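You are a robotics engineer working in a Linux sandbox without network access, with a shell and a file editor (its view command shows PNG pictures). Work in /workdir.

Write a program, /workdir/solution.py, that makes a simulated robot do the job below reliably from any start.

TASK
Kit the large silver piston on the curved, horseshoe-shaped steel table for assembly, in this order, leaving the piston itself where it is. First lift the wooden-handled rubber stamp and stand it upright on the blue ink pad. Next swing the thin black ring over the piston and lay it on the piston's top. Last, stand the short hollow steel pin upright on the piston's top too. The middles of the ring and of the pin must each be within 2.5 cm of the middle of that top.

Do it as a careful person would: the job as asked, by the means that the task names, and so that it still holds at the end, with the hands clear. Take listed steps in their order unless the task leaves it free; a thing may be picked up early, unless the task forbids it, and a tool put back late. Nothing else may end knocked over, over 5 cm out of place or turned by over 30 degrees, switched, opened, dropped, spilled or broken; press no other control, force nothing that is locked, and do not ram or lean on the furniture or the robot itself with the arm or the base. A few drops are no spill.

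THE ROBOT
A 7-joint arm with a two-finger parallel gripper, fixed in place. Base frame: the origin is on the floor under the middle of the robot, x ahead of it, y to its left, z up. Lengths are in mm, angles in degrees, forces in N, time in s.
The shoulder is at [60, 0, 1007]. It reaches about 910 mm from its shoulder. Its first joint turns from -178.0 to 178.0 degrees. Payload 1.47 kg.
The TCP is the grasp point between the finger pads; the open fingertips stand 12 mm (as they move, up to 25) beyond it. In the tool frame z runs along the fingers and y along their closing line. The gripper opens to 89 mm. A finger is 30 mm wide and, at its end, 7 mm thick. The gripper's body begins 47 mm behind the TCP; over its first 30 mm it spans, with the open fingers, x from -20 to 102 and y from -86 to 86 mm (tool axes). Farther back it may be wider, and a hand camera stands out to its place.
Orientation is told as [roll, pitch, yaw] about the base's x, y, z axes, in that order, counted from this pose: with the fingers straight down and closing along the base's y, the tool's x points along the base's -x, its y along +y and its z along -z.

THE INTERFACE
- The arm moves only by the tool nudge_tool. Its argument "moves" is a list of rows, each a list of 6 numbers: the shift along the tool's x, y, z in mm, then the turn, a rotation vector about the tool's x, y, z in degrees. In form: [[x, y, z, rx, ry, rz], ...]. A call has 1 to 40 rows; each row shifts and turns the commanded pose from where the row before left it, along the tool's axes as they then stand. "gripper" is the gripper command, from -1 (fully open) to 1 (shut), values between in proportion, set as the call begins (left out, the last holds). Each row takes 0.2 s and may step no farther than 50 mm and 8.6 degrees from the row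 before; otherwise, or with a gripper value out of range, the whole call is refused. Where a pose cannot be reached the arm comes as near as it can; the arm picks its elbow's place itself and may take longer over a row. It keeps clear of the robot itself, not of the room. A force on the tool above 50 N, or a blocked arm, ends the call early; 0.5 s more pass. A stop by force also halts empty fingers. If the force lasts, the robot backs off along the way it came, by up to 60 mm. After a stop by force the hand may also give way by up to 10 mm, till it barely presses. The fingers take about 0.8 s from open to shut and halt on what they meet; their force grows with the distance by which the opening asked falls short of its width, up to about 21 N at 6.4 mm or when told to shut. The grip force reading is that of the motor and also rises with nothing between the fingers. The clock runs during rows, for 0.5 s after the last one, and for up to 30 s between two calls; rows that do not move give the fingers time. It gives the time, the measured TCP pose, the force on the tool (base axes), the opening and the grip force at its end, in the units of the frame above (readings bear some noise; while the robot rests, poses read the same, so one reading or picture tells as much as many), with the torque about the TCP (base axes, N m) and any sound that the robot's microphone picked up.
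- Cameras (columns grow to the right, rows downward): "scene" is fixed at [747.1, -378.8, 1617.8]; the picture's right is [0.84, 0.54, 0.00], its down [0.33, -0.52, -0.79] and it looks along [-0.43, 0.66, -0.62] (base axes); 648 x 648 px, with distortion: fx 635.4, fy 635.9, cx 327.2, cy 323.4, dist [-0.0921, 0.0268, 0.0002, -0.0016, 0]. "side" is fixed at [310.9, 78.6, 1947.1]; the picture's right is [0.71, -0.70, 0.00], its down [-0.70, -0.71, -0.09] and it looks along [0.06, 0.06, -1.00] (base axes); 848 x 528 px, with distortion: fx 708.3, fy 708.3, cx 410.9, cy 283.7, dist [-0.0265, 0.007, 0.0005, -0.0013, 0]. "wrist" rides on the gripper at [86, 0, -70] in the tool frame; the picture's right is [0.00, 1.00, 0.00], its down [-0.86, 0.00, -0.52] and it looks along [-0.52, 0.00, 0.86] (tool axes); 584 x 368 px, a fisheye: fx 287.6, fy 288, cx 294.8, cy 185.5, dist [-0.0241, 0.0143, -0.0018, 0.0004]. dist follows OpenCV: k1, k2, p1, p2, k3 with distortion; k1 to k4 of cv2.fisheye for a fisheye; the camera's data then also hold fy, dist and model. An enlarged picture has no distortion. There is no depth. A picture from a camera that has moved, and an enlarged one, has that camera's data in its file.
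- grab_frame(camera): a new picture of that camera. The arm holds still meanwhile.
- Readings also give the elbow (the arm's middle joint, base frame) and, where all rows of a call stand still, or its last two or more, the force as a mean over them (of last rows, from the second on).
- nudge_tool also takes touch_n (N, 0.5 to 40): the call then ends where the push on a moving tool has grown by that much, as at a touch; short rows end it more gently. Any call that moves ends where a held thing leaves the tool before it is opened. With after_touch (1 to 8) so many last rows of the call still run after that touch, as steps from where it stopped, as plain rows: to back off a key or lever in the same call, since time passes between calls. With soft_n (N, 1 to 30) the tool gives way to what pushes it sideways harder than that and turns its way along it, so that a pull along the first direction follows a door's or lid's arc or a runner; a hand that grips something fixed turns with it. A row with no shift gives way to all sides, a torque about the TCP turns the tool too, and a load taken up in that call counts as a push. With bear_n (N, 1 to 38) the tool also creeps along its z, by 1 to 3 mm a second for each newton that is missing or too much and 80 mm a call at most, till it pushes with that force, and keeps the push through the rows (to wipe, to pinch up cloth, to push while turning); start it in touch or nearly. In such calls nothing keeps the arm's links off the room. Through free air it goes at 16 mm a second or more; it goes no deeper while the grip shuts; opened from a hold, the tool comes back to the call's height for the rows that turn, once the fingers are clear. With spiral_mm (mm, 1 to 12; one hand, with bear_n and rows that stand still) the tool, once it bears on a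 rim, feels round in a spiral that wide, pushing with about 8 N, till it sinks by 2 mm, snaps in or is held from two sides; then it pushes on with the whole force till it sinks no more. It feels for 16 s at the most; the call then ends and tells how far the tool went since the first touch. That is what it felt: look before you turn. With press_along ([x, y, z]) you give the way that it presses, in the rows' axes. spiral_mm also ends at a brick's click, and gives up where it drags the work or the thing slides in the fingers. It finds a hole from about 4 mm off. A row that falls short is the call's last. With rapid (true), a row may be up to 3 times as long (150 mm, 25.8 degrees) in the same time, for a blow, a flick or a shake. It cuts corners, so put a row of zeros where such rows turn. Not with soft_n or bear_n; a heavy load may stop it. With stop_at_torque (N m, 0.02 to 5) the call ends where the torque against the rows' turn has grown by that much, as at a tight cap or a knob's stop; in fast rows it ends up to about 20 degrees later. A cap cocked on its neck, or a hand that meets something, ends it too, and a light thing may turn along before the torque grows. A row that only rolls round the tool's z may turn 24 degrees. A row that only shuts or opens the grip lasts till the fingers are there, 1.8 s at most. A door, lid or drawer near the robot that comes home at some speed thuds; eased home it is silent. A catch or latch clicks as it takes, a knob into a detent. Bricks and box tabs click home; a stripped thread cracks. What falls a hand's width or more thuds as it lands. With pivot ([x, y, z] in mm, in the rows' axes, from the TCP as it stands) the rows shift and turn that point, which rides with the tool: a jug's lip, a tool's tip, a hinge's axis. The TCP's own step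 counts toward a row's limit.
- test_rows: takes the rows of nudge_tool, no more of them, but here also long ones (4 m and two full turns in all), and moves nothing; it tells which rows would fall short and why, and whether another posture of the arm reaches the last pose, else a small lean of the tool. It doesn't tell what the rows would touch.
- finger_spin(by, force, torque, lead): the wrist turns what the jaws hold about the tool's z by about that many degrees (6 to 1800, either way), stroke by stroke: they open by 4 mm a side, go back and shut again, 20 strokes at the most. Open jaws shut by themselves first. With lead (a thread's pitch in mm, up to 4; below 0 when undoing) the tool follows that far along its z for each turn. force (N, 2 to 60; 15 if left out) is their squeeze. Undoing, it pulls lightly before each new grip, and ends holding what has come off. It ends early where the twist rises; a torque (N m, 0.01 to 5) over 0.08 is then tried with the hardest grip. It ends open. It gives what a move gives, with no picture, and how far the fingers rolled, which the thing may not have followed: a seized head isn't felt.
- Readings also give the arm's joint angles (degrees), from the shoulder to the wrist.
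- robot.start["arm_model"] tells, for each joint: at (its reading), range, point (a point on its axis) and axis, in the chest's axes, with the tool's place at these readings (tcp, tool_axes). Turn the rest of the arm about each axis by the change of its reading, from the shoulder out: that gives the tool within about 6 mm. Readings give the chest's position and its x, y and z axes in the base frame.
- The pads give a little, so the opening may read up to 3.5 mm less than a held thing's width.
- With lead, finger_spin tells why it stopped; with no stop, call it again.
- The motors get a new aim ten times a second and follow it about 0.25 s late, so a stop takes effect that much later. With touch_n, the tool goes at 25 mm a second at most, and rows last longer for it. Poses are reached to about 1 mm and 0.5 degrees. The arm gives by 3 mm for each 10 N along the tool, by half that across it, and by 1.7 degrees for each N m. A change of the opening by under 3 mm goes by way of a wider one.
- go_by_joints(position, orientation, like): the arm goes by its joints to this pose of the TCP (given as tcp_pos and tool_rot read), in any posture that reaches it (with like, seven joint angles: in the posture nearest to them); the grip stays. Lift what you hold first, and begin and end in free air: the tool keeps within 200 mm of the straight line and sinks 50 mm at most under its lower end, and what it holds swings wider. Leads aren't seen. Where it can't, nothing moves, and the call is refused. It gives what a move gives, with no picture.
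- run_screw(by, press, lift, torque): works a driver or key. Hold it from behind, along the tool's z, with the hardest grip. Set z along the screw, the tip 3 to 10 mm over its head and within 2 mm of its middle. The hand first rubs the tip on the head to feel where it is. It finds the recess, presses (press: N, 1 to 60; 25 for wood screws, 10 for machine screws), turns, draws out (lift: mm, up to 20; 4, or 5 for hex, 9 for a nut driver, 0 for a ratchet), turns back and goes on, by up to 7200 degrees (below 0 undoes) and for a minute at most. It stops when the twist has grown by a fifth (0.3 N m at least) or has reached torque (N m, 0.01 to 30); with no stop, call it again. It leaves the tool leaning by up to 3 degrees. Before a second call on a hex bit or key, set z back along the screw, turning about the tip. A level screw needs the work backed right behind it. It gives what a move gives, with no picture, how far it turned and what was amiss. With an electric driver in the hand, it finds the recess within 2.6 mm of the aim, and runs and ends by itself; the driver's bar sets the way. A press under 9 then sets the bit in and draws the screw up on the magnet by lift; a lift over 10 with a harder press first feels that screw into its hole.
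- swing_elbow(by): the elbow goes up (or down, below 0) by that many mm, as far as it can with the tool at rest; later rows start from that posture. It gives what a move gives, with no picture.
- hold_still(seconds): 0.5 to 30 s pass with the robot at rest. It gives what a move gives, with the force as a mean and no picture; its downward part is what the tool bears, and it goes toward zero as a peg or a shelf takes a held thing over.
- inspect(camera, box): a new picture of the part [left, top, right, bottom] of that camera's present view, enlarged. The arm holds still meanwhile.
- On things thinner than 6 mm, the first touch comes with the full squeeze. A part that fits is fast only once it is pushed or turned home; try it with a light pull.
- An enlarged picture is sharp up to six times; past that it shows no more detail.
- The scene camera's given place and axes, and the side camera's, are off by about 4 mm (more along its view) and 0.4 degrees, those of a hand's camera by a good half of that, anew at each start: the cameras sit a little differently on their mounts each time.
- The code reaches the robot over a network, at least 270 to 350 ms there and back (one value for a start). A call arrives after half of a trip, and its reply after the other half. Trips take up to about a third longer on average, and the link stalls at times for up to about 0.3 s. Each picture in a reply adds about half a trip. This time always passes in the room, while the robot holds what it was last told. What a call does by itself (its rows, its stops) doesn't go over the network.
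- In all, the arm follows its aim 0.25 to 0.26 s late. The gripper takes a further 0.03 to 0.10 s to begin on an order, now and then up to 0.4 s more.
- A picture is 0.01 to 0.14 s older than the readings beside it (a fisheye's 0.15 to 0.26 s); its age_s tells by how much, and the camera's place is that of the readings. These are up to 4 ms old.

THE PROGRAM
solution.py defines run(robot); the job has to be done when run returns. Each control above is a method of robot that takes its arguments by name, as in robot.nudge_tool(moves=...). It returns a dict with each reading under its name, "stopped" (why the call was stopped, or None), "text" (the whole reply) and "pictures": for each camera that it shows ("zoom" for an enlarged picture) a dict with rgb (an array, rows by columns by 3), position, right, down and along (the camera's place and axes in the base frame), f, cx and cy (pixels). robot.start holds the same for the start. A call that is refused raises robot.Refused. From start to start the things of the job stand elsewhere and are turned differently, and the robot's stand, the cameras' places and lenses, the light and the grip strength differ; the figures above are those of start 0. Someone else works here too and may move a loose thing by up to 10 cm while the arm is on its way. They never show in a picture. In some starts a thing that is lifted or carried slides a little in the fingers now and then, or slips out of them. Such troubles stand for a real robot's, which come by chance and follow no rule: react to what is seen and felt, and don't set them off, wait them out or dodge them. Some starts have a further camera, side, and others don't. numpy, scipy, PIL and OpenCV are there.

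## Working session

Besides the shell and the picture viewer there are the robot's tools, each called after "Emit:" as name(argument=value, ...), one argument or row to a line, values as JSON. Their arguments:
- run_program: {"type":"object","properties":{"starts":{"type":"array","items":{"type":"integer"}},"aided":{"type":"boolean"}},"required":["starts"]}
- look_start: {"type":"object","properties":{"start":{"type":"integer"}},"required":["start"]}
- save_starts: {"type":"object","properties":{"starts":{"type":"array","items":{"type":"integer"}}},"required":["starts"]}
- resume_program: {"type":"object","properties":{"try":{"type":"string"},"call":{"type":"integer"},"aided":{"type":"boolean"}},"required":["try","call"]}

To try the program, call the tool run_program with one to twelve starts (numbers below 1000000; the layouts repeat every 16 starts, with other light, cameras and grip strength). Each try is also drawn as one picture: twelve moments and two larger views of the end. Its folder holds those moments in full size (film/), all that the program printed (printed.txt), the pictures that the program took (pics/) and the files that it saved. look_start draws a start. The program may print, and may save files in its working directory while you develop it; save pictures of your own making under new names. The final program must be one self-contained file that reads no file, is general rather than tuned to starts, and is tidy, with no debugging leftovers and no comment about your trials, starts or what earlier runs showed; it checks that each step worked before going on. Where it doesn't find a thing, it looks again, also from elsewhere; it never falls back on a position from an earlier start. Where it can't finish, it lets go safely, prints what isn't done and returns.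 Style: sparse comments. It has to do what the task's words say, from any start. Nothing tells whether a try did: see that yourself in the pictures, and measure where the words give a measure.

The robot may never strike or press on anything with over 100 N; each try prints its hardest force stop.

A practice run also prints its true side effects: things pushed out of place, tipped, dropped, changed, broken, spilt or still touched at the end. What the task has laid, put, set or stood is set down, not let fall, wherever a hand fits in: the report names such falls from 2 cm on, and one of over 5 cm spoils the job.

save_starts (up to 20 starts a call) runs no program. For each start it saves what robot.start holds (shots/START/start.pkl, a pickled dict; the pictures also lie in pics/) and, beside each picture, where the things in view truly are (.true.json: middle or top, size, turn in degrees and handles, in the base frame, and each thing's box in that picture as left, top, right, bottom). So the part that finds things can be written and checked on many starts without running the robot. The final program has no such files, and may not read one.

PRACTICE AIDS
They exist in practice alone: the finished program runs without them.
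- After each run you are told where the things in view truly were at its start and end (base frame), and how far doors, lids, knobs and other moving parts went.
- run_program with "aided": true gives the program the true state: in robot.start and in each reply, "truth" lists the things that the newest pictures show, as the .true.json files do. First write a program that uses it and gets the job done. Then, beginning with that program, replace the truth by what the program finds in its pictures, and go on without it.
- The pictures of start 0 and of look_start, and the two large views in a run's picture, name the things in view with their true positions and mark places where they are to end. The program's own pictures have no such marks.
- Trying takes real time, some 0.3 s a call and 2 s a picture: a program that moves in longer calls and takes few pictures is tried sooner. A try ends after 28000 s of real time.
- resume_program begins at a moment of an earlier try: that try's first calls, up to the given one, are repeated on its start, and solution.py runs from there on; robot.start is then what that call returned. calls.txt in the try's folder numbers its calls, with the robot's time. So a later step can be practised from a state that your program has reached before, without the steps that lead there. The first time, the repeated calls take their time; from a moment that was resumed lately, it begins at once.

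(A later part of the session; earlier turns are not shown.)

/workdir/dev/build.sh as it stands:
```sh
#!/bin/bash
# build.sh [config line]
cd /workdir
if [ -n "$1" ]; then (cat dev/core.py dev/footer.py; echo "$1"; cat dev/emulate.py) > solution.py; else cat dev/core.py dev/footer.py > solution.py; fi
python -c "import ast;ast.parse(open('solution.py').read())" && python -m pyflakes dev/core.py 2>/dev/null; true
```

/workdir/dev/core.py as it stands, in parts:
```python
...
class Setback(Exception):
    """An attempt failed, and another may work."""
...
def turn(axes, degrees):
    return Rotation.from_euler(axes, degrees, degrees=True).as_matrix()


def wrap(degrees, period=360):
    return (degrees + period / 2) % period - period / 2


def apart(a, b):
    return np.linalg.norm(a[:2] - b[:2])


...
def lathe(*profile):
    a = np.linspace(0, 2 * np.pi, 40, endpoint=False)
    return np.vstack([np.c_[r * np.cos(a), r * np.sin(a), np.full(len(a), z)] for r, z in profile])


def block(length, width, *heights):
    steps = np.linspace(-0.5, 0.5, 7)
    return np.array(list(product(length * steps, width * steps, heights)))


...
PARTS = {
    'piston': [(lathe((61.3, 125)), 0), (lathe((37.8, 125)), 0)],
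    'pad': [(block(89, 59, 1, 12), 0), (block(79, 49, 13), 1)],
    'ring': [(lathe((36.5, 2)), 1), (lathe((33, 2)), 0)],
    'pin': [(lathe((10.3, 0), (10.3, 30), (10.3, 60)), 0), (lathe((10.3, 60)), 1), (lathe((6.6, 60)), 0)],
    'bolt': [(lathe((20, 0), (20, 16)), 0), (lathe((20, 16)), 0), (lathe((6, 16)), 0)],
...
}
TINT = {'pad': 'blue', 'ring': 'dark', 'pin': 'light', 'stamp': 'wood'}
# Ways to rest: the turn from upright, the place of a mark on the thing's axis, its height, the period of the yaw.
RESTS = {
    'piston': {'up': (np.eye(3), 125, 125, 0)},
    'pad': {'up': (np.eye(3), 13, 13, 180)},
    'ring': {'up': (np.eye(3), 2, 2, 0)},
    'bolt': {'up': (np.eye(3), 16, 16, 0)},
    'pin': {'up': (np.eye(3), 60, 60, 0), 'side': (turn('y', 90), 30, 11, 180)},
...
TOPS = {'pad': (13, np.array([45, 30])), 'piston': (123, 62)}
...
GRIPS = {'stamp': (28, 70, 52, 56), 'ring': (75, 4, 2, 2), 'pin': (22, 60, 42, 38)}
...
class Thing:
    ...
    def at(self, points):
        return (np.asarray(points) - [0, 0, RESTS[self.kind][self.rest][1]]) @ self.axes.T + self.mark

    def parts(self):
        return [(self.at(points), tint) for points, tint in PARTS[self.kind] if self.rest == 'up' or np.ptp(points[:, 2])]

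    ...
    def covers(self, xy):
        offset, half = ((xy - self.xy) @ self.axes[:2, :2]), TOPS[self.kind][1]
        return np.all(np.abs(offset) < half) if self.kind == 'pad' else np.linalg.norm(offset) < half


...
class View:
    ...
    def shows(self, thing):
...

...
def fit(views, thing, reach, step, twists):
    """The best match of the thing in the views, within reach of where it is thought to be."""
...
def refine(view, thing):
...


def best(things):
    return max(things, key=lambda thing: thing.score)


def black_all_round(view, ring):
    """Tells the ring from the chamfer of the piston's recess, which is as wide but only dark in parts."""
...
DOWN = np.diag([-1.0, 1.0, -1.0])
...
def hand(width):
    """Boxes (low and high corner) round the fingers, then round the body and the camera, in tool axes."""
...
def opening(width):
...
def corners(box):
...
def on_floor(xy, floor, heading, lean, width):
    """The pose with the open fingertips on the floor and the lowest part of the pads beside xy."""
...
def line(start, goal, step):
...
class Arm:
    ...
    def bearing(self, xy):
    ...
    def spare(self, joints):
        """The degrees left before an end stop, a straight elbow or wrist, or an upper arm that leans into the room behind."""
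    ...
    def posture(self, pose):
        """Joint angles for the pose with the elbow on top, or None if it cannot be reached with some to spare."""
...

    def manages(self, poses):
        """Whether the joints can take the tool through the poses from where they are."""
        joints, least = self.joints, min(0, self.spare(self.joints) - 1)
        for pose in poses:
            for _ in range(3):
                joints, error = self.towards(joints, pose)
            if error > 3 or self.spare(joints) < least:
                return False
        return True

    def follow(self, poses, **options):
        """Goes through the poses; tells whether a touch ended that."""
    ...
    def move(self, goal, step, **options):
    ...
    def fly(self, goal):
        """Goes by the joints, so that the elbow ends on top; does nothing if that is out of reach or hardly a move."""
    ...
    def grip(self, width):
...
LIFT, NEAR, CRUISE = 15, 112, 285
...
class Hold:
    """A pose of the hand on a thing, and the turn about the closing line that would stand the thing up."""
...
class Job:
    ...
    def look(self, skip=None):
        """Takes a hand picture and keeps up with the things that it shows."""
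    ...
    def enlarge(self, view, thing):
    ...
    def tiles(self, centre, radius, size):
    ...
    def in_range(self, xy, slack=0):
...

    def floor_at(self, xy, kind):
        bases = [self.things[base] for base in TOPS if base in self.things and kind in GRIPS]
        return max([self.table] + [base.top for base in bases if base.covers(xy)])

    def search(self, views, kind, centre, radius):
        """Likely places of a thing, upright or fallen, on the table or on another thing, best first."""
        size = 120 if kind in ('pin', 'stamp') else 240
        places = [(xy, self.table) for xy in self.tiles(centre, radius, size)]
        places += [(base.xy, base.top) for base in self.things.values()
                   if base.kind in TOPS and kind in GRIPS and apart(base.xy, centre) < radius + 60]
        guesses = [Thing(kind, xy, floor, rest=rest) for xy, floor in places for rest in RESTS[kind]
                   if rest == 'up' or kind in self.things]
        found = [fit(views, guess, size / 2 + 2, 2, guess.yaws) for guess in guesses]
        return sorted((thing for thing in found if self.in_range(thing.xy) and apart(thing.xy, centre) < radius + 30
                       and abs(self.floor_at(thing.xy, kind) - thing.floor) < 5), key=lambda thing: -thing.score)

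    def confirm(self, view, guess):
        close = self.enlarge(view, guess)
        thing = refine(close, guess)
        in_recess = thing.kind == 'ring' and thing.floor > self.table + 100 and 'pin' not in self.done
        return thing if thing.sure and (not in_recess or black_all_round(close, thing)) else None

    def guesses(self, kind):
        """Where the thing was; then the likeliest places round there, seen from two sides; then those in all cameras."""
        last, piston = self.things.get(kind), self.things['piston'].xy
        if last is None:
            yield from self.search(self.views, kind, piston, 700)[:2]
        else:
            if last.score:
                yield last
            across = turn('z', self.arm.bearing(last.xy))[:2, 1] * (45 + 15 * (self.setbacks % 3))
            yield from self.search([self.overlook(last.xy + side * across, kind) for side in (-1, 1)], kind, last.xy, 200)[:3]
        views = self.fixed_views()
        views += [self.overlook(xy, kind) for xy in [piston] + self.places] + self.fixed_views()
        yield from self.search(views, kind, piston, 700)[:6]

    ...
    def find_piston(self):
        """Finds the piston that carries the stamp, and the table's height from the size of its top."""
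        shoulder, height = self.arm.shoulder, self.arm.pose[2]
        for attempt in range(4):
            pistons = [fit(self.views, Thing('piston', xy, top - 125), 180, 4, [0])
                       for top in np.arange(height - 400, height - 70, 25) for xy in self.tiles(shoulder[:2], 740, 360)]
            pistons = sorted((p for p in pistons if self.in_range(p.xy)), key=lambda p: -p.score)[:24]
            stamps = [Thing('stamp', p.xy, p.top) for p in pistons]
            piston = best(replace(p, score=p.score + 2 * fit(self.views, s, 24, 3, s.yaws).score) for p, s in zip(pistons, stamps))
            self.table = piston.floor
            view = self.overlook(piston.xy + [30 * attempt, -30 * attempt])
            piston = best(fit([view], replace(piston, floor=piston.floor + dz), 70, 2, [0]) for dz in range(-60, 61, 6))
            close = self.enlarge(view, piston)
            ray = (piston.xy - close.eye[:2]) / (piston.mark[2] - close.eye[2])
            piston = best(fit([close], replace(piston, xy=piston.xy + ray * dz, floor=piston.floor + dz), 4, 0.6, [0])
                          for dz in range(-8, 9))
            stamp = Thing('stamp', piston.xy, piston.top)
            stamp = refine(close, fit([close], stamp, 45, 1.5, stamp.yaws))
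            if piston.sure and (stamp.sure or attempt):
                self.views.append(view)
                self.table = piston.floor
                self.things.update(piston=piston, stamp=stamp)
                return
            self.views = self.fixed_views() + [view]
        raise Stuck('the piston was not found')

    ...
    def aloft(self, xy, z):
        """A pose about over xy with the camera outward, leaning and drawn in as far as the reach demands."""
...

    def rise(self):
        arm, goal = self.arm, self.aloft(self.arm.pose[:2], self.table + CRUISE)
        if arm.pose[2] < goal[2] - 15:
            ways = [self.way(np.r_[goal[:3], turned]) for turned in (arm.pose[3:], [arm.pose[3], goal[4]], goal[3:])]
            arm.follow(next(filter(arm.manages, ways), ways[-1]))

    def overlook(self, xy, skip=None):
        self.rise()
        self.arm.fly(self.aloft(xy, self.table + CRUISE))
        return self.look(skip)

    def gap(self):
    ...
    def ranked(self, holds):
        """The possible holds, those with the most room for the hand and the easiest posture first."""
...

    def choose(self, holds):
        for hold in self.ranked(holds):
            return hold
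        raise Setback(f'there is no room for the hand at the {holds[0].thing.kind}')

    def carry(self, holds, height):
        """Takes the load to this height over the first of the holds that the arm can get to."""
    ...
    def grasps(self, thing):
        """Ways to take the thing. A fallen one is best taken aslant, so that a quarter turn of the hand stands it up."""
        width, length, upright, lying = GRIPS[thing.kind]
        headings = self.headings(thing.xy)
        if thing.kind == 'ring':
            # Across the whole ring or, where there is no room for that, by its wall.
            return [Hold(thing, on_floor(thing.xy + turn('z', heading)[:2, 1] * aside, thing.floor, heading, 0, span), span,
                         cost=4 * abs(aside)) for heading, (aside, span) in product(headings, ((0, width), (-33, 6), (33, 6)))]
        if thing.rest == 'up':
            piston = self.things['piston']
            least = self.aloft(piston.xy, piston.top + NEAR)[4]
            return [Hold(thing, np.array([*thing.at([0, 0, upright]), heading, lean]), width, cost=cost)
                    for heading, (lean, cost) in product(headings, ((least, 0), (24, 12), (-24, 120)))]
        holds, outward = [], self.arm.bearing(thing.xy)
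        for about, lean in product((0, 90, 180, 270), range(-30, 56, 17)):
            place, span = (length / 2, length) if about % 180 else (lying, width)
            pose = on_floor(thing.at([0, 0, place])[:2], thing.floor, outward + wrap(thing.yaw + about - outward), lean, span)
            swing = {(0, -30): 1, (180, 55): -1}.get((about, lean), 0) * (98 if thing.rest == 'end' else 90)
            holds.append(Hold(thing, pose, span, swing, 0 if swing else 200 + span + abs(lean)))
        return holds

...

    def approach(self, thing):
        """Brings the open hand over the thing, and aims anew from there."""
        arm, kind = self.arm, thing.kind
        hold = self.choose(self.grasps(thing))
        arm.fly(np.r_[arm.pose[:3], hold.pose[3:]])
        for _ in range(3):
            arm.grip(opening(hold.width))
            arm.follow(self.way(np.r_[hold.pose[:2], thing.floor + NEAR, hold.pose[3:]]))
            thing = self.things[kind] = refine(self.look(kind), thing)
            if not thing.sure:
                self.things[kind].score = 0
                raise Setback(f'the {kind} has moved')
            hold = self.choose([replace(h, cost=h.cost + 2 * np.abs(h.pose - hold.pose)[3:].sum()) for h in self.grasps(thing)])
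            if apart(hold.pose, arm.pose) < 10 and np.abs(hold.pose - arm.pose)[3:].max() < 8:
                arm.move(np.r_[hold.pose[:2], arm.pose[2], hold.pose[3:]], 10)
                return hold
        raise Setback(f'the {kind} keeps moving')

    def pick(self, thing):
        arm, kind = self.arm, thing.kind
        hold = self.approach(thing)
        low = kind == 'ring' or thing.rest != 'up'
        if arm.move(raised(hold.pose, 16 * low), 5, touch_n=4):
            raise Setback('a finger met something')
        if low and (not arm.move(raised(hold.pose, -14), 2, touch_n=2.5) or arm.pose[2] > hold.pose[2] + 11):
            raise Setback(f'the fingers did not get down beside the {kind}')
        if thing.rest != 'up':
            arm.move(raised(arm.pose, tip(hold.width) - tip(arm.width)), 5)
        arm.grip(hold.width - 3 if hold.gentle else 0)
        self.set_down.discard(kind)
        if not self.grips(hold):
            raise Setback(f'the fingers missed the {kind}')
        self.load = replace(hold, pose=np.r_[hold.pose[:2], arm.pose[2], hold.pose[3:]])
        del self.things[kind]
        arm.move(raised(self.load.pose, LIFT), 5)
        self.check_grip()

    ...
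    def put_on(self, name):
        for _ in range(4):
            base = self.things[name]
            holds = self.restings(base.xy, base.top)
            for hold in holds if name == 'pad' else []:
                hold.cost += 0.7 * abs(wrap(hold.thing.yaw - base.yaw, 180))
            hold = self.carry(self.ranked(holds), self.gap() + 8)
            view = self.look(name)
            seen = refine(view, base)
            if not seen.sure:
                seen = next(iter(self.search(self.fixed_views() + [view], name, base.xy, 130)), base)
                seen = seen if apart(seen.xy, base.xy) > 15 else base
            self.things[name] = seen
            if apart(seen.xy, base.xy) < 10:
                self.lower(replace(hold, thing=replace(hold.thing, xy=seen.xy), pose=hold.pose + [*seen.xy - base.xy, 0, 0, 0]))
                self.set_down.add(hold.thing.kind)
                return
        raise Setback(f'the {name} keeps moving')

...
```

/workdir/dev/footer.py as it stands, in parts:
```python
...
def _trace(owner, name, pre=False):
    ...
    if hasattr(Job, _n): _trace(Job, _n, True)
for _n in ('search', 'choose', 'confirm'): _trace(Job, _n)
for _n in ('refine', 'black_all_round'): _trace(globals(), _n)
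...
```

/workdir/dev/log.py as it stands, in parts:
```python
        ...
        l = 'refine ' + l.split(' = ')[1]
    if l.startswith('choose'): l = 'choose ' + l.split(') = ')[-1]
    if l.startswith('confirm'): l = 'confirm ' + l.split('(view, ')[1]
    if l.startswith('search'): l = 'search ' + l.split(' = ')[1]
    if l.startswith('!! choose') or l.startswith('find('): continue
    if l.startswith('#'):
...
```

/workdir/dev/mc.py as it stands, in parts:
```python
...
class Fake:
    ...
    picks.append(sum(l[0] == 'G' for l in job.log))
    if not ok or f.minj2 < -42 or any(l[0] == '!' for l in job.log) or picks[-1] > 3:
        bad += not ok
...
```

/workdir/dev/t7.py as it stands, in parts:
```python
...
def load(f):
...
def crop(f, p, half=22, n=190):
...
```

```bash
cd /workdir; python - <<'EOF'
s = open('dev/core.py').read()
def sub(a, b):
    global s
    assert s.count(a) == 1, (s.count(a), a)
    s = s.replace(a, b)
a = s.index("    def rise(self):"); b = s.index("    def overlook(")
s = s[:a] + '''    def rise(self):
        arm, top = self.arm, self.aloft(self.arm.pose[:2], self.table + CRUISE)
        if arm.pose[2] < top[2] - 15:
            shifts = [turn('z', top[3])[:, 0] * outward for outward in (0, -60, 60, -120, 120)]
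            ways = (self.way(np.r_[top[:3] + shift, turned]) for shift in shifts for turned in (arm.pose[3:], top[3:]))
            arm.follow(next(filter(arm.manages, ways), None) or self.way(top))

''' + s[b:]
sub('''        hold = self.choose(self.grasps(thing))
        arm.fly(np.r_[arm.pose[:3], hold.pose[3:]])
        for _ in range(3):
            arm.grip(opening(hold.width))
            arm.follow(self.way(np.r_[hold.pose[:2], thing.floor + NEAR, hold.pose[3:]]))
''', '''        hold = self.choose(self.grasps(thing))
        arm.fly(self.over(hold))
        for _ in range(3):
            arm.grip(opening(hold.width))
            way = self.way(np.r_[hold.pose[:2], thing.floor + NEAR, hold.pose[3:]])
            if not arm.manages(way + [hold.pose]):
                raise Setback(f'there is no way to the {kind}')
            arm.follow(way)
''')
sub('''    def approach(self, thing):''', '''    def over(self, hold):
        """A pose at the present height from which the hand, turned for the hold, can come down to it."""
        outward = turn('z', self.arm.bearing(hold.pose))[:2, 0]
        poses = (np.r_[hold.pose[:2] + outward * by, self.arm.pose[2], hold.pose[3:]] for by in (0, -40, 40, -80, 80, -120, 120))
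        return next((pose for pose in poses if self.arm.posture(pose) is not None), self.arm.pose)

    def approach(self, thing):''')
sub("hold = self.carry(self.ranked(holds), self.gap() + 8)", "hold = self.carry(self.ranked(holds)[:48:3], self.gap() + 8)")
sub('''        for about, lean in product((0, 90, 180, 270), range(-30, 56, 17)):
            place, span = (length / 2, length) if about % 180 else (lying, width)
            pose = on_floor(thing.at([0, 0, place])[:2], thing.floor, outward + wrap(thing.yaw + about - outward), lean, span)
            swing = {(0, -30): 1, (180, 55): -1}.get((about, lean), 0) * (98 if thing.rest == 'end' else 90)
            holds.append(Hold(thing, pose, span, swing, 0 if swing else 200 + span + abs(lean)))
''', '''        stem = {'pin': (22, width), 'stamp': (12, 30 if thing.rest == 'end' else 54)}[thing.kind]
        ways = [(about, lying, width) for about in (-30, 0, 30, 150, 180, 210)]
        ways += [(0, *stem), (180, *stem), (90, length / 2, length), (270, length / 2, length)]
        for (about, place, span), lean in product(ways, range(-30, 56, 17)):
            pose = on_floor(thing.at([0, 0, place])[:2], thing.floor, outward + wrap(thing.yaw + about - outward), lean, span)
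            swing = {(0, lying, -30): 1, (180, lying, 55): -1}.get((about, place, lean), 0) * (98 if thing.rest == 'end' else 90)
            holds.append(Hold(thing, pose, span, swing, 0 if swing else 200 + span + abs(lean) + 60 * bool(about % 90)))
''')
open('dev/core.py', 'w').write(s)
EOF
sed -i 's/f.minj2 < -42/f.minj2 < -43.5/' dev/mc.py
(timeout 550 python dev/mc.py 1 90 stamp > /tmp/a.txt 2>&1 &  timeout 550 python dev/mc.py 2 130 pin,pin,ring > /tmp/b.txt 2>&1; wait); cat /tmp/a.txt /tmp/b.txt | cut -c1-170
```

```text
11 True stamp side [555. 163.] -103 d 83 j2 -29 G-30/0/54 !transfer:there is no way  G-13/0/54 !transfer:there is no way  G4/0/54 G-30/90/28 6s
13 False stamp side [585. 124.] 1 d 83 j2 0 !approach:there is no room 1s
15 True stamp up [454.  79.] -13 d 163 j2 -43 G24/0.0/28 !transfer:there is no way  G24/0.0/28 1s
9 False stamp side [612. 168.] -108 d 83 j2 0 !approach:there is no room 1s
n 90 bad 2 [ 2 30 22 35  0  1]
8 False pin up [590. 120.] -175 d 76 j2 0 !approach:there is no room 1s
15 False pin up [539. 105.] 46 d 76 j2 -1 !approach:there is no room 1s
11 False pin side [157. 106.] 170 d 458 j2 -30 !approach:there is no room 2s
11 True pin side [508.  55.] -153 d 118 j2 -33 !pick:there is no way  G-30/90/22 G24/0.0/22 3s
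13 False pin side [597. 141.] -70 d 77 j2 0 !approach:there is no room 1s
13 False pin side [587.  83.] 92 d 81 j2 0 !approach:there is no room 1s
7 True ring up [632. 212.] 137 d 108 j2 0 G0/0.0/6 !transfer:there is no way  G0/0.0/75 18s
11 True pin side [321. 122.] -64 d 294 j2 -38 G-30/90/22 G12/0.0/22 23s
8 False pin side [577.  68.] 112 d 95 j2 -11 G-30/0/60 !transfer:there is no way  G-30/0/60 !transfer:there is no way  G-30/0/60 !transfer:there is no way  22s
0 False pin up [538. 127.] -140 d 80 j2 0 !approach:there is no room 1s
8 False pin side [510.  38.] -172 d 169 j2 -31 G21/0/22 !pick:there is no way  2s
9 False pin up [584.  96.] -97 d 82 j2 0 !approach:there is no room 2s
9 False pin side [566.  35.] -174 d 121 j2 -28 !pick:there is no way  2s
13 False ring up [697. 201.] 136 d 101 j2 0 !approach:there is no room 3s
n 130 bad 11 [ 9 78 26 16  0  0  1]
```

```bash
cd /workdir; python - <<'EOF'
s = open('dev/core.py').read()
def sub(a, b):
    global s
    assert s.count(a) == 1, (s.count(a), a)
    s = s.replace(a, b)
a = s.index("    def over(self, hold):"); b = s.index("    def pick(self, thing):")
s = s[:a] + '''    def fly_over(self, holds):
        """Turns the hand for the first of the holds that it can come down to from the present height."""
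        arm = self.arm
        for hold, outward in product(holds, (0, -40, 40, -80, 80, -120, 120)):
            top = np.r_[hold.pose[:2] + turn('z', arm.bearing(hold.pose))[:2, 0] * outward, arm.pose[2], hold.pose[3:]]
            joints = arm.posture(top)
            if joints is not None and arm.manages(line(top, hold.pose, 30), joints):
                arm.fly(top)
                return hold
        raise Setback('there is no room for the hand')

    def approach(self, thing):
        """Brings the open hand over the thing, and aims anew from there."""
        arm, kind = self.arm, thing.kind
        hold = self.fly_over(self.ranked(self.grasps(thing)))
        for _ in range(3):
            arm.grip(opening(hold.width))
            arm.follow(self.way(np.r_[hold.pose[:2], thing.floor + NEAR, hold.pose[3:]]))
            thing = self.things[kind] = refine(self.look(kind), thing)
            if not thing.sure:
                self.things[kind].score = 0
                raise Setback(f'the {kind} has moved')
            alike = [h for h in self.grasps(thing) if h.cost == hold.cost and np.abs(h.pose - hold.pose)[3:].max() < 25]
            alike = self.ranked([replace(h, cost=2 * np.abs(h.pose - hold.pose)[3:].sum() + apart(h.pose, hold.pose)) for h in alike])
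            if not alike:
                break
            hold = replace(alike[0], cost=hold.cost)
            if apart(hold.pose, arm.pose) < 10 and np.abs(hold.pose - arm.pose)[3:].max() < 8:
                arm.move(np.r_[hold.pose[:2], arm.pose[2], hold.pose[3:]], 10)
                return hold
        raise Setback(f'the {kind} has moved')

''' + s[b:]
sub('''    def choose(self, holds):
        for hold in self.ranked(holds):
            return hold
        raise Setback(f'there is no room for the hand at the {holds[0].thing.kind}')

''', '')
sub('''    def manages(self, poses):
        """Whether the joints can take the tool through the poses from where they are."""
        joints, least = self.joints, min(0, self.spare(self.joints) - 1)
''', '''    def manages(self, poses, joints=None):
        """Whether the joints can take the tool through the poses, from these angles or from where they are."""
        joints = self.joints if joints is None else joints
        least = min(0, self.spare(joints) - 1)
''')
open('dev/core.py', 'w').write(s)
EOF
grep -n "def ranked" -A 16 dev/core.py
```

```text
638:    def ranked(self, holds):
639-        """The possible holds, those with the most room for the hand and the easiest posture first."""
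640-        kind, rated = holds[0].thing.kind, []
641-        points = self.obstacles(kind)
642-        points = points[points[:, 2] > holds[0].thing.floor + 3]
643-        favourite = 45 * ((self.setbacks + 1) % 3 - 1)
644-        for hold in holds:
645-            boxes, poses = hand(opening(hold.width)), [raised(hold.pose, by) for by in (0, 25, 50)]
646-            lowest = hold.pose[2] + (np.vstack([corners(box) for box in boxes[6:]]) @ frame(hold.pose)[2]).min()
647-            room = min(20, lowest - hold.thing.floor, *(clearance(pose, boxes, points) for pose in poses))
648-            postures = [self.arm.posture(pose) for pose in poses[::2]] if room > 2 else [None]
649-            if all(joints is not None for joints in postures):
650-                strain = 0.3 * abs(postures[0][6] - favourite) + 8 * max(0, -33 - postures[0][1])
651-                rated.append((hold.cost + strain - 10 * room, hold))
652-        return [hold for _, hold in sorted(rated, key=lambda entry: entry[0])]
653-
654-    def carry(self, holds, height):
```

```bash
cd /workdir; python - <<'EOF'
s = open('dev/core.py').read()
a = s.index("    def approach(self, thing):"); b = s.index("    def pick(self, thing):")
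s = s[:a] + '''    def approach(self, thing):
        """Brings the open hand over the thing, and aims anew from there."""
        arm, kind = self.arm, thing.kind
        hold = self.fly_over(self.ranked(self.grasps(thing)))
        arm.grip(opening(hold.width))
        arm.follow(self.way(np.r_[hold.pose[:2], thing.floor + NEAR, hold.pose[3:]]))
        seen = refine(self.look(kind), thing)
        twist = 0 if thing.rest == 'up' else seen.yaw - thing.yaw
        xy = seen.xy + turn('z', twist)[:2, :2] @ (hold.pose[:2] - thing.xy)
        hold = replace(hold, thing=seen, pose=np.r_[xy, hold.pose[2:] + [0, twist, 0]])
        self.things[kind] = seen if seen.sure else replace(thing, score=0)
        if not seen.sure or not self.ranked([hold]):
            raise Setback(f'things have moved at the {kind}')
        arm.move(np.r_[xy, arm.pose[2], hold.pose[3:]], 10)
        return hold

''' + s[b:]
open('dev/core.py', 'w').write(s)
EOF
(timeout 550 python dev/mc.py 3 90 stamp > /tmp/a.txt 2>&1 &  timeout 550 python dev/mc.py 2 130 pin,pin,ring > /tmp/b.txt 2>&1; wait); cat /tmp/a.txt /tmp/b.txt | cut -c1-170
```

```text
13 True stamp side [431. 181.] -143 d 246 j2 -41 G4/0/28 G-30/90/28 G12/0.0/28 !transfer:there is no way  G12/0.0/28 2s
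4 False stamp side [577.  92.] 91 d 89 j2 0 !approach:there is no room 1s
11 False stamp up [526.  78.] 106 d 93 j2 -4 !approach:there is no room 1s
n 90 bad 2 [ 2 33 20 34  1]
8 False pin up [590. 120.] -175 d 76 j2 0 !approach:there is no room 2s
15 False pin up [539. 105.] 46 d 76 j2 -1 !approach:there is no room 2s
11 False pin side [157. 106.] 170 d 458 j2 -30 !approach:there is no room 2s
13 False pin side [597. 141.] -70 d 77 j2 0 !approach:there is no room 1s
13 False pin side [587.  83.] 92 d 81 j2 0 !approach:there is no room 1s
7 True ring up [632. 212.] 137 d 108 j2 0 G0/0.0/6 !transfer:there is no way  G0/0.0/75 20s
11 True pin side [321. 122.] -64 d 294 j2 -38 G-30/90/22 G12/0.0/22 23s
8 False pin side [577.  68.] 112 d 95 j2 0 !approach:there is no room 1s
0 False pin up [538. 127.] -140 d 80 j2 0 !approach:there is no room 2s
9 False pin up [584.  96.] -97 d 82 j2 0 !approach:there is no room 1s
13 False ring up [697. 201.] 136 d 101 j2 0 !approach:there is no room 3s
n 130 bad 9 [ 9 77 26 17  0  0  1]
```

```bash
cd /workdir; cat > dev/ds.py <<'EOF'
import sys, re, glob, os, json, numpy as np, cv2
sys.path.insert(0, 'dev')
from core import *
NAMES = {'rubber stamp': 'stamp', 'ink pad': 'pad', 'piston ring': 'ring', 'large piston': 'piston', 'piston pin': 'pin'}
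def records(pattern='runs/0*'):
    for d in sorted(glob.glob(pattern)):
        if not os.path.exists(d + '/out.txt'): continue
        T = {}; pend = None; arm = None; out = []
        for l in open(d + '/out.txt'):
            m = re.match(r'\s*#(\d+) (\w+)', l)
            if m:
                if pend: out.append(dict(pend, T=dict(T)))
                pend = None
                a = re.search(r't[\d.]+ (\[.*?\]) (\[.*?\]) F.*? w([\d.]+)', l)
                if a: arm = (np.array(eval(a[1])), turn('xyz', eval(a[2])) @ DOWN, float(a[3]))
                if m[2] in ('grab_frame', 'inspect') and arm:
                    f = glob.glob(f'{d}/pics/{int(m[1]):03d}_*.png')
                    if len(f) == 1: pend = dict(f=f[0], arm=arm)
            m = re.match(r'\s*TRUE (.*?) (\[.*?\]) yaw (\S+) tilt (\S+)', l)
            if m and m[1] in NAMES: T[NAMES[m[1]]] = (np.array(eval(m[2])), float(m[3]), float(m[4]))
        yield from out
def view(r):
    cam = json.load(open(r['f'][:-4] + '.json')); cam['rgb'] = cv2.imread(r['f'])[..., ::-1]
    p, R, w = r['arm']
    hid = [corners(b + [[-2], [2]]) @ R.T + p for b in hand(w)[:6]] if 'wrist' in r['f'] or 'zoom' in r['f'] else []
    return View(cam, hid)
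if __name__ == '__main__':
    from collections import Counter
    c = Counter()
    for r in records():
        t = r['T'].get('pin')
        if t and 80 < t[2] < 100 and np.linalg.norm(t[0] - r['arm'][0]) > 60: c[(r['f'].split('/')[1], tuple((t[0] / 10).round().astype(int).tolist()), int(t[1]))] += 1
    for k, v in c.items(): print(k, v)
EOF
python dev/ds.py
```

```text
('015_start33', (39, 13, 96), 44) 2
('016_start36', (48, 7, 96), -39) 5
('016_start38', (41, 20, 96), 147) 2
('016_start41', (62, 4, 96), 57) 8
('016_start41', (51, 7, 96), 99) 2
('016_start41', (48, 9, 96), 72) 1
```

```bash
cd /workdir; cat > dev/t8.py <<'EOF'
import sys; sys.path.insert(0, 'dev')
from ds import *
from t7 import crop
ims = []
for r in records():
    t = r['T'].get('pin')
    if t and 80 < t[2] < 100 and np.linalg.norm(t[0] - r['arm'][0]) > 60:
        ims.append(crop(r['f'], t[0], 55, 150)); print(r['f'][5:], t[0], t[1], end='; ')
ims += [ims[0] * 0] * (-len(ims) % 7)
cv2.imwrite('/tmp/m.png', np.vstack([np.hstack(ims[i:i + 7]) for i in range(0, len(ims), 7)]))
EOF
python dev/t8.py; ls runs/013_start30/pics | tail -30 | tr '\n' ' '; grep -n "TRUE piston pin" runs/013_start30/out.txt | tail -5
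```

```text
015_start33/pics/115_wrist.png [391. 132. 956.] 44.0; 015_start33/pics/120_zoom.png [391. 132. 956.] 44.0; 016_start36/pics/096_zoom.png [484.  71. 956.] -39.0; 016_start36/pics/100_zoom.png [484.  71. 956.] -39.0; 016_start36/pics/118_wrist.png [484.  71. 956.] -39.0; 016_start36/pics/120_wrist.png [484.  71. 956.] -39.0; 016_start36/pics/125_zoom.png [484.  71. 956.] -39.0; 016_start38/pics/132_wrist.png [411. 199. 956.] 147.0; 016_start38/pics/140_wrist.png [411. 199. 956.] 147.0; 016_start41/pics/157_wrist.png [619.  40. 956.] 57.0; 016_start41/pics/164_wrist.png [619.  40. 956.] 57.0; 016_start41/pics/165_zoom.png [619.  40. 956.] 57.0; 016_start41/pics/167_wrist.png [619.  40. 956.] 57.0; 016_start41/pics/173_wrist.png [619.  40. 956.] 57.0; 016_start41/pics/185_wrist.png [619.  40. 956.] 57.0; 016_start41/pics/189_wrist.png [619.  40. 956.] 57.0; 016_start41/pics/191_wrist.png [619.  40. 956.] 57.0; 016_start41/pics/205_wrist.png [509.  74. 956.] 99.0; 016_start41/pics/206_scene.png [509.  74. 956.] 99.0; 016_start41/pics/223_wrist.png [482.  87. 956.] 72.0; 042_wrist.json 042_wrist.png 043_zoom.json 043_zoom.png 046_wrist.json 046_wrist.png 047_zoom.json 047_zoom.png 051_wrist.json 051_wrist.png 061_wrist.json 061_wrist.png 068_wrist.json 068_wrist.png 069_zoom.json 069_zoom.png 072_wrist.json 072_wrist.png 073_zoom.json 073_zoom.png 078_wrist.json 078_wrist.png 087_wrist.json 087_wrist.png 095_wrist.json 095_wrist.png 096_zoom.json 096_zoom.png 097_zoom.json 097_zoom.png 7:          TRUE piston pin [263.0, -122.0, 975.0] yaw 78.0 tilt 0 rel [154.9, 490.3, -267.1]
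166:          TRUE piston pin [265.0, -121.0, 975.0] yaw 64.0 tilt 1 rel [0.9, 0.2, -47.4]
172:          TRUE piston pin [103.0, -609.0, 1099.0] yaw 138.0 tilt 4 rel [-0.3, 2.9, -47.4]
180:          TRUE piston pin [95.0, -569.0, 1081.0] yaw -166.0 tilt 90 rel [-7.4, 43.8, -64.7]
```

View /tmp/m.png

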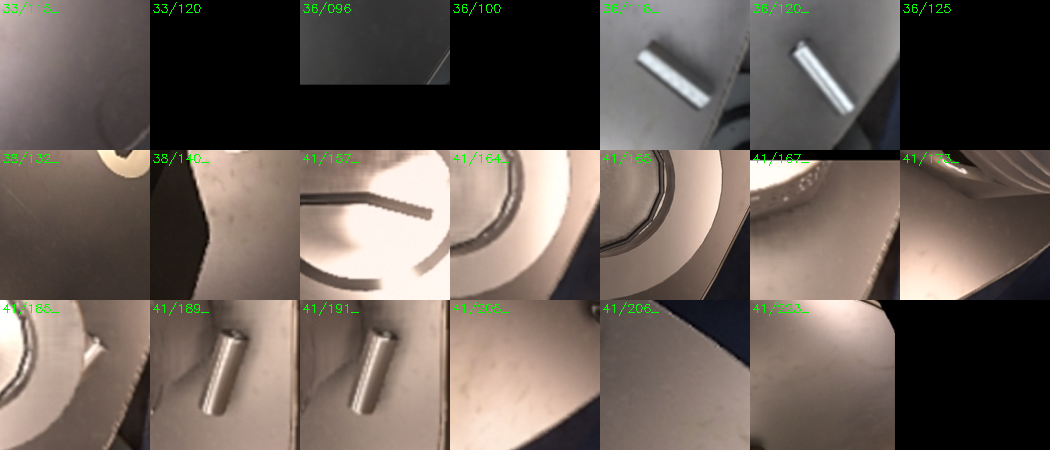

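```bash
cd /workdir; grep -o "#[0-9]* \(grab_frame camera=[a-z]*\|inspect\)" runs/013_start30/out.txt | sed 's/grab_frame camera=//' | tr '\n' ' '; echo; ls runs/013_start30/pics/*.png | xargs -n1 basename | tr '\n' ' '
```

```text
#2 wrist #3 inspect #5 wrist #6 inspect #8 wrist #9 inspect #11 wrist #12 inspect #14 wrist #15 inspect #18 wrist #25 wrist #32 wrist #33 inspect #35 wrist #36 inspect #39 wrist #46 wrist #52 wrist #53 inspect #55 wrist #56 inspect #60 wrist #67 wrist #74 wrist #75 inspect #76 inspect 
000_scene.png 000_side.png 000_wrist.png 003_wrist.png 004_zoom.png 006_wrist.png 007_zoom.png 010_wrist.png 011_zoom.png 015_wrist.png 016_zoom.png 018_wrist.png 020_zoom.png 024_wrist.png 033_wrist.png 042_wrist.png 043_zoom.png 046_wrist.png 047_zoom.png 051_wrist.png 061_wrist.png 068_wrist.png 069_zoom.png 072_wrist.png 073_zoom.png 078_wrist.png 087_wrist.png 095_wrist.png 096_zoom.png 097_zoom.png 
```

```bash
cd /workdir; python - <<'EOF'
s = open('dev/ds.py').read()
s = s.replace("T = {}; pend = None; arm = None; out = []", "T = {}; pend = None; arm = None; out = []; files = iter(sorted((f for f in glob.glob(d + '/pics/*.png') if '/000_' not in f), key=lambda f: int(os.path.basename(f).split('_')[0])))")
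s = s.replace("""                if m[2] in ('grab_frame', 'inspect') and arm:
                    f = glob.glob(f'{d}/pics/{int(m[1]):03d}_*.png')
                    if len(f) == 1: pend = dict(f=f[0], arm=arm)""", """                if m[2] in ('grab_frame', 'inspect'):
                    f = next(files, None)
                    if f and arm and ('zoom' if m[2] == 'inspect' else re.search('camera=(\\\\w+)', l)[1]) in f: pend = dict(f=f, arm=arm)""")
open('dev/ds.py', 'w').write(s)
EOF
sed -i 's/; print(r.*$//; s/55, 150/50, 104/; s/% 7/% 10/; s/i + 7/i + 10/; s/len(ims), 7/len(ims), 10/' dev/t8.py; python dev/ds.py; python dev/t8.py
```

```text
('013_start30', (10, -57, 108), -166) 3
('015_start33', (39, 13, 96), 44) 5
('016_start36', (48, 7, 96), -39) 19
('016_start38', (41, 20, 96), 147) 5
('016_start41', (62, 4, 96), 57) 23
('016_start41', (51, 7, 96), 99) 3
('016_start41', (48, 9, 96), 72) 3
```

View /tmp/m.png

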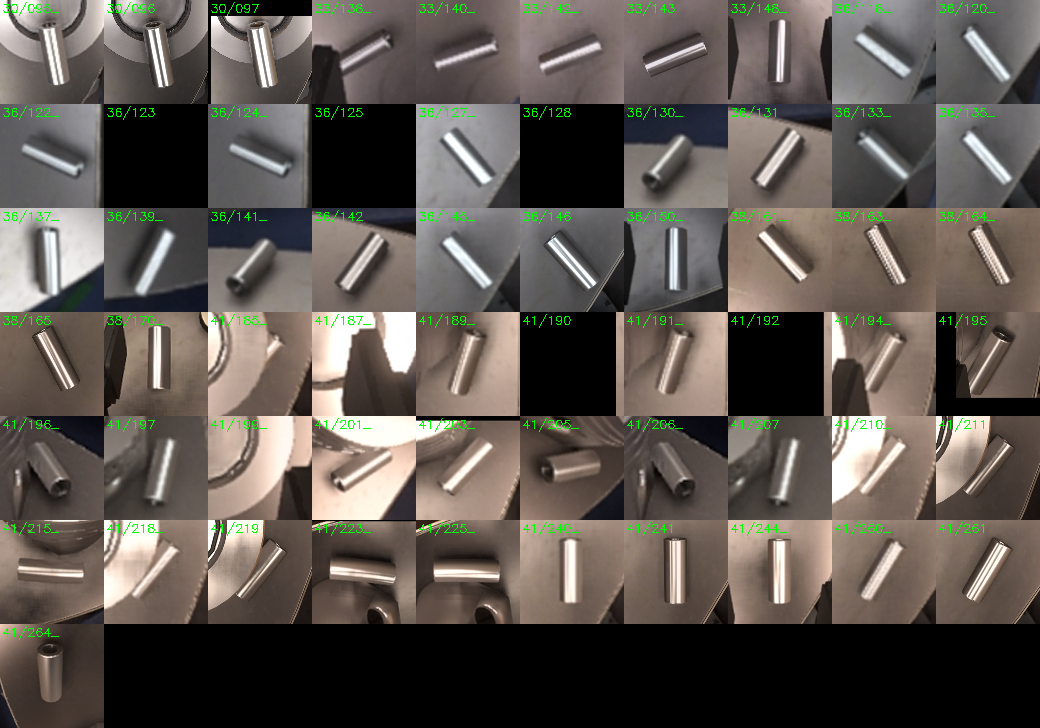

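```bash
cd /workdir; cat > dev/t9.py <<'EOF'
import sys, pickle; sys.path.insert(0, 'dev')
import core
from ds import *
R = [r for r in records('runs/01[356]*')]
pos = []
for r in R:
    t = r['T'].get('pin')
    if t and 80 < t[2] < 100 and np.linalg.norm(t[0] - r['arm'][0]) > 60:
        v = view(r); g = Thing('pin', t[0][:2], t[0][2] - 11, rest='side')
        if v.shows(g) and not any(k in r['f'] for k in ('41/pics/185', '41/pics/199', '41/pics/187')): pos.append((r, v, g))
rng = np.random.default_rng(0)
neg = [r for r in R if 'wrist' in r['f'] and r['arm'][0][2] > 1200 and 'piston' in r['T'] and r['T'].get('pin', (0, 0, 90))[2] < 5]
neg = [neg[i] for i in rng.choice(len(neg), 22, replace=False)]
def ev(name):
    P = []; Z = []; N = []; NZ = []
    for r, v, g in pos:
        a = fit([v], g, 18, 2, g.yaws); b = refine(v, a)
        (Z if 'zoom' in r['f'] else P).append((a.score, b.score, apart(b.xy, g.xy)))
    for r in neg:
        v = view(r); c = r['arm'][0][:2]
        f = [fit([v], Thing('pin', c + [dx, dy], 945., rest='side'), 62, 2, np.arange(0, 180, 15)) for dx in (-120, 0, 120) for dy in (-120, 0, 120)]
        f.sort(key=lambda t: -t.score); N.append(f[0].score); NZ.append(max(refine(v, t).score for t in f[:2]))
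    P, Z = np.array(P), np.array(Z); q = lambda x, p=(0, 10, 25, 50): np.percentile(x, p).round(2)
    print(name, 'coarse', q(P[:, 0]), 'fine', q(P[:, 1]), 'zoom', q(Z[:, 1]), 'err', q(Z[:, 2], (50, 100)), '| false', q(N, (50, 90, 100)), q(NZ, (50, 90, 100)), flush=True)
if __name__ == '__main__':
    print(len(pos)); ev('base')
    parts0 = Thing.parts; sk0 = core.sketch
    def mk(streak, beyond, wid=5):
        def parts(s):
            p = parts0(s)
            if s.kind == 'pin' and s.rest == 'side' and streak: p.append((s.at(lathe((wid, 1), (wid, 59)) * [0.2, 1, 1] + [-8, 0, 0]), 1))
            return p
        Thing.parts = parts
        def sk(thing, eye, step, alone):
            t = sk0(thing, eye, step, True if beyond else alone)
            if thing.kind == 'pin' and thing.rest == 'side' and beyond:
                if not alone: t = sk0(thing, eye, step, False)
                n = len(t) // 2; g = (np.arange(len(t)) - n) * step; x, y = np.meshgrid(g, g); a = np.radians(thing.yaw)
                u, w = x * np.cos(a) + y * np.sin(a), -x * np.sin(a) + y * np.cos(a)
                z = ((abs(u) > 34) & (abs(u) < 44) & (abs(w) < 13)).astype(np.float32); z *= beyond / z.sum()
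                t[..., 0] += z * np.cos(2 * a); t[..., 1] += z * np.sin(2 * a)
                if streak: t[..., 2] -= z * 0.5
            return t
        core.sketch = sk
    for a in eval(sys.argv[1]): mk(*a); ev(a)
EOF
(python dev/t9.py "[(1,0),(1,0.6)]" > /tmp/a.txt & python dev/t9.py "[(0,0.6),(1,1.0,3.5)]" > /tmp/b.txt; wait); cat /tmp/a.txt; tail -2 /tmp/b.txt
```

```text
51
base coarse [0.11 0.24 0.33 0.38] fine [0.38 0.58 0.64 0.71] zoom [0.54 0.57 0.61 0.78] err [2.44 8.12] | false [0.35 0.49 0.55] [0.61 0.73 0.8 ]
(1, 0) coarse [0.3  0.38 0.46 0.53] fine [0.52 0.59 0.68 0.77] zoom [0.6  0.64 0.76 0.82] err [2.6  6.03] | false [0.23 0.31 0.36] [0.36 0.42 0.59]
(1, 0.6) coarse [0.32 0.41 0.55 0.66] fine [0.46 0.6  0.69 0.81] zoom [0.59 0.65 0.76 0.87] err [2.68 6.05] | false [0.38 0.47 0.51] [0.41 0.54 0.66]
(0, 0.6) coarse [0.16 0.31 0.43 0.51] fine [0.34 0.61 0.71 0.75] zoom [0.58 0.62 0.64 0.73] err [2.28 7.73] | false [0.42 0.55 0.66] [0.62 0.76 0.9 ]
(1, 1.0, 3.5) coarse [0.45 0.54 0.64 0.75] fine [0.39 0.7  0.79 0.9 ] zoom [0.76 0.78 0.82 0.86] err [1.84 6.05] | false [0.69 0.77 0.79] [0.62 0.76 0.94]
```

```bash
cd /workdir; python - <<'EOF'
s = open('dev/core.py').read()
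def sub(a, b):
    global s
    assert s.count(a) == 1, (s.count(a), a)
    s = s.replace(a, b)
sub('''TINT = {''', '''# A lying pin shows a streak of light along its back.
LYING = {'pin': [PARTS['pin'][0], (block(2, 9, 1, 59) - [8, 0, 0], 1)], 'stamp': [PARTS['stamp'][i] for i in (0, 2, 3)]}
TINT = {''')
sub("for points, tint in PARTS[self.kind] if self.rest == 'up' or np.ptp(points[:, 2])]", "for points, tint in (PARTS if self.rest == 'up' else LYING)[self.kind]]")
a = s.index("    def search(self"); b = s.index("    def guesses(self")
s = s[:a] + '''    def search(self, views, kind, centre, radius):
        """Likely places of a thing, upright or fallen, on the table or on another thing, best first."""
        size = 120 if kind in ('pin', 'stamp') else 240
        places = [(xy, self.table, size) for xy in self.tiles(centre, radius, size)]
        places += [(xy, base.top, 44) for base in self.bases(kind) if apart(base.xy, centre) < radius + 60
                   for xy in self.tiles(base.xy, 44, 44)]
        guesses = [(Thing(kind, xy, floor, rest=rest), size) for xy, floor, size in places for rest in RESTS[kind]
                   if rest == 'up' or kind in self.things]
        found = [fit(views, guess, size / 2 + 2, 2, guess.yaws) for guess, size in guesses]
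        found = [thing for thing in found if self.in_range(thing.xy) and apart(thing.xy, centre) < radius + 30
                 and abs(self.floor_at(thing.xy, kind) - thing.floor) < 5]
        return sorted(found, key=lambda thing: -thing.score)

    def confirm(self, view, guess):
        close = self.enlarge(view, guess)
        thing, piston = refine(close, guess), self.things['piston']
        in_recess = thing.kind == 'ring' and apart(thing.xy, piston.xy) < 8 and 'pin' not in self.done
        return thing if thing.sure and (not in_recess or black_all_round(close, thing)) else None

''' + s[b:]
sub('''    def floor_at(self, xy, kind):
        bases = [self.things[base] for base in TOPS if base in self.things and kind in GRIPS]
        return max([self.table] + [base.top for base in bases if base.covers(xy)])
''', '''    def bases(self, kind):
        return [self.things[name] for name in TOPS if name in self.things and kind in GRIPS]

    def floor_at(self, xy, kind):
        return max([self.table] + [base.top for base in self.bases(kind) if base.covers(xy)])
''')
open('dev/core.py', 'w').write(s)
EOF
cat > dev/t10.py <<'EOF'
import sys, pickle, time; sys.path.insert(0, 'dev')
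import core
from ds import *
from mc import Fake
import importlib; importlib.reload(core); from core import *
R = list(records(sys.argv[1])); seen = set()
for a, b in zip(R, R[1:]):
    if not all('wrist' in r['f'] and r['arm'][0][2] > 1200 for r in (a, b)) or not 70 < apart(a['arm'][0], b['arm'][0]) < 155 or a['f'][:18] != b['f'][:18]: continue
    T = b['T']; mid = (a['arm'][0] + b['arm'][0])[:2] / 2
    for kind in GRIPS:
        if kind not in T or apart(T[kind][0], mid) > 170: continue
        c, yaw, tilt = T[kind]; key = (a['f'][:18], kind, tuple((c / 8).round()))
        if key in seen: continue
        seen.add(key)
        job = Job.__new__(Job); job.arm = Arm(Fake(pickle.load(open('shots/0/start.pkl', 'rb')))); job.table = 945.
        job.things = {k: Thing(k, T[k][0][:2], 945., T[k][1]) for k in ('piston', 'pad', kind) if k in T}
        vs = [view(a), view(b)]; t0 = time.time()
        f = job.search(vs, kind, mid, 200)
        def good(t):
            ctr = t.at([0, 0, GRIPS[kind][1] / 2]); return np.linalg.norm(ctr - c) < 13 and (t.rest == 'up') == (tilt < 30)
        def rank(f): 
            k = next((i for i, t in enumerate(f) if good(t)), None)
            return f'{k}' + (f'({f[k].score:.2f} vs {next((t.score for t in f if not good(t)), 0):.2f})' if k is not None else '')
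        g = sorted((fit(vs, t, 8, 1.2, (-7, 0, 7)) for t in f[:16]), key=lambda t: -t.score)
        print(a['f'][5:16], kind, c.round().astype(int).tolist(), int(tilt), rank(f), rank(g), f'{time.time() - t0:.0f}s', flush=True)
EOF
(python dev/t10.py 'runs/01[35]*' > /tmp/a.txt;  python dev/t10.py 'runs/016_start3[4-6]' >> /tmp/a.txt) & (python dev/t10.py 'runs/016_start3[7-9]' > /tmp/b.txt;  python dev/t10.py 'runs/016_start4*' >> /tmp/b.txt); wait; cat /tmp/a.txt /tmp/b.txt | awk '{k=$0; if ($0 ~ / 0\(.* 0\(/) n++; else print} END {print n, "both first"}'
```

```text
015_start33 ring [393, 108, 947] 0 1(0.48 vs 0.62) 1(0.76 vs 0.86) 0s
016_start34 ring [669, 100, 1071] 175 None None 0s
016_start34 pin [621, 102, 1100] 0 7(0.22 vs 0.46) 2(0.53 vs 0.55) 2s
016_start35 ring [442, 178, 947] 0 1(0.50 vs 0.59) 1(0.61 vs 0.82) 0s
016_start36 ring [506, 84, 947] 0 1(0.49 vs 1.02) 1(0.76 vs 1.14) 0s
016_start37 ring [416, 172, 947] 0 1(0.56 vs 0.82) 1(0.77 vs 0.97) 0s
016_start37 ring [547, 121, 948] 1 1(0.81 vs 0.95) 0(1.07 vs 1.03) 0s
016_start37 ring [549, 121, 947] 1 1(0.77 vs 0.99) 1(0.97 vs 1.13) 0s
016_start38 ring [316, 282, 947] 180 None None 0s
016_start39 ring [424, 178, 947] 0 1(0.54 vs 0.66) 1(0.82 vs 0.85) 0s
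016_start39 ring [583, 121, 1072] 0 1(0.63 vs 0.78) 1(1.01 vs 1.02) 0s
016_start41 ring [526, 170, 956] 166 None None 0s
016_start41 ring [665, 108, 1071] 176 None None 0s
016_start41 pin [619, 40, 956] 90 None None 2s
26 both first
```

```bash
cd /workdir; python - <<'EOF'
s = open('dev/core.py').read()
def sub(a, b):
    global s
    assert s.count(a) == 1, (s.count(a), a)
    s = s.replace(a, b)
sub('''            yield from self.search([self.overlook(last.xy + side * across, kind) for side in (-1, 1)], kind, last.xy, 200)[:3]
''', '''            views = [self.overlook(last.xy + side * across, kind) for side in (-1, 1)]
            nearby = self.search(views, kind, last.xy, 200)[:16]
            yield from by_score(fit(views, thing, 8, 1.2, (-7, 0, 7)) for thing in nearby)[:5]
''')
sub('''def best(things):
    return max(things, key=lambda thing: thing.score)
''', '''def by_score(things):
    return sorted(things, key=lambda thing: -thing.score)


def best(things):
    return by_score(things)[0]
''')
sub('''        found = [thing for thing in found if self.in_range(thing.xy) and apart(thing.xy, centre) < radius + 30
                 and abs(self.floor_at(thing.xy, kind) - thing.floor) < 5]
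        return sorted(found, key=lambda thing: -thing.score)
''', '''        return by_score(thing for thing in found if self.in_range(thing.xy) and apart(thing.xy, centre) < radius + 30
                        and abs(self.floor_at(thing.xy, kind) - thing.floor) < 5)
''')
sub("sorted((p for p in pistons if self.in_range(p.xy)), key=lambda p: -p.score)[:24]", "by_score(p for p in pistons if self.in_range(p.xy))[:24]")
open('dev/core.py', 'w').write(s)
f = open('dev/footer.py').read()
f = f.replace("for _n in ('search', 'choose', 'confirm'): _trace(Job, _n)", "for _n in ('search', 'carry', 'fly_over', 'confirm'): _trace(Job, _n)")
open('dev/footer.py', 'w').write(f)
e = open('dev/emulate.py').read()
e += '''
if globals().get('_WALL'):
    _grasps = Job.grasps
    Job.grasps = lambda self, thing: [h for h in _grasps(self, thing) if thing.kind != 'ring' or h.width < 50]
'''
open('dev/emulate.py', 'w').write(e)
l = open('dev/log.py').read()
l = l.replace("if l.startswith('choose'): l = 'choose ' + l.split(') = ')[-1]", "if l.startswith(('choose', 'carry', 'fly_over')): l = l.split('(')[0] + ' ' + l.split(') = ')[-1]").replace("'!! choose'", "('!! choose', '!! carry', '!! fly_over')")
open('dev/log.py', 'w').write(l)
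EOF
dev/build.sh "_SEED=0; _KINDS=[]; _WALL=True"
```

```text
(no output)
```

Emit:
run_program(
  starts=[42,43],
  aided=true,
)

```text
start 42: the program ran to its end; ended at 170 s after 85 calls; force stops 0; side effects: none; picture: runs/017_start42/film.png
truly, at the start (base frame, mm): rubber stamp middle [665.0, 105.0, 1103.0], turned 0.0 degrees; ink pad middle [187.0, 332.0, 951.0], turned 99.0 degrees; piston ring middle [471.0, 111.0, 947.0], turned 49.0 degrees; large piston middle [665.0, 105.0, 1007.0], turned 25.0 degrees; piston pin middle [190.0, 201.0, 975.0], turned 135.0 degrees
truly, at the end (base frame, mm): rubber stamp middle [186.0, 335.0, 993.0], turned 99.0 degrees; ink pad middle [187.0, 332.0, 951.0], turned 99.0 degrees; piston ring middle [665.0, 107.0, 1071.0], turned 127.0 degrees; large piston middle [665.0, 105.0, 1007.0], turned 25.0 degrees; piston pin middle [665.0, 106.0, 1097.0], turned -142.0 degrees
cpu 19

start 43: the program ran to its end; ended at 154 s after 84 calls; force stops 0; side effects: none; picture: runs/017_start43/film.png
truly, at the start (base frame, mm): rubber stamp middle [615.0, 105.0, 1103.0], turned 0.0 degrees; ink pad middle [421.0, 152.0, 951.0], turned -46.0 degrees; piston ring middle [274.0, 170.0, 947.0], turned 89.0 degrees; large piston middle [615.0, 105.0, 1007.0], turned 25.0 degrees; piston pin middle [188.0, 176.0, 975.0], turned 152.0 degrees
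truly, at the end (base frame, mm): rubber stamp middle [424.0, 155.0, 993.0], turned -48.0 degrees; ink pad middle [422.0, 152.0, 951.0], turned -46.0 degrees; piston ring middle [615.0, 107.0, 1071.0], turned -9.0 degrees; large piston middle [615.0, 105.0, 1007.0], turned 25.0 degrees; piston pin middle [617.0, 106.0, 1097.0], turned -139.0 degrees
cpu 20
```

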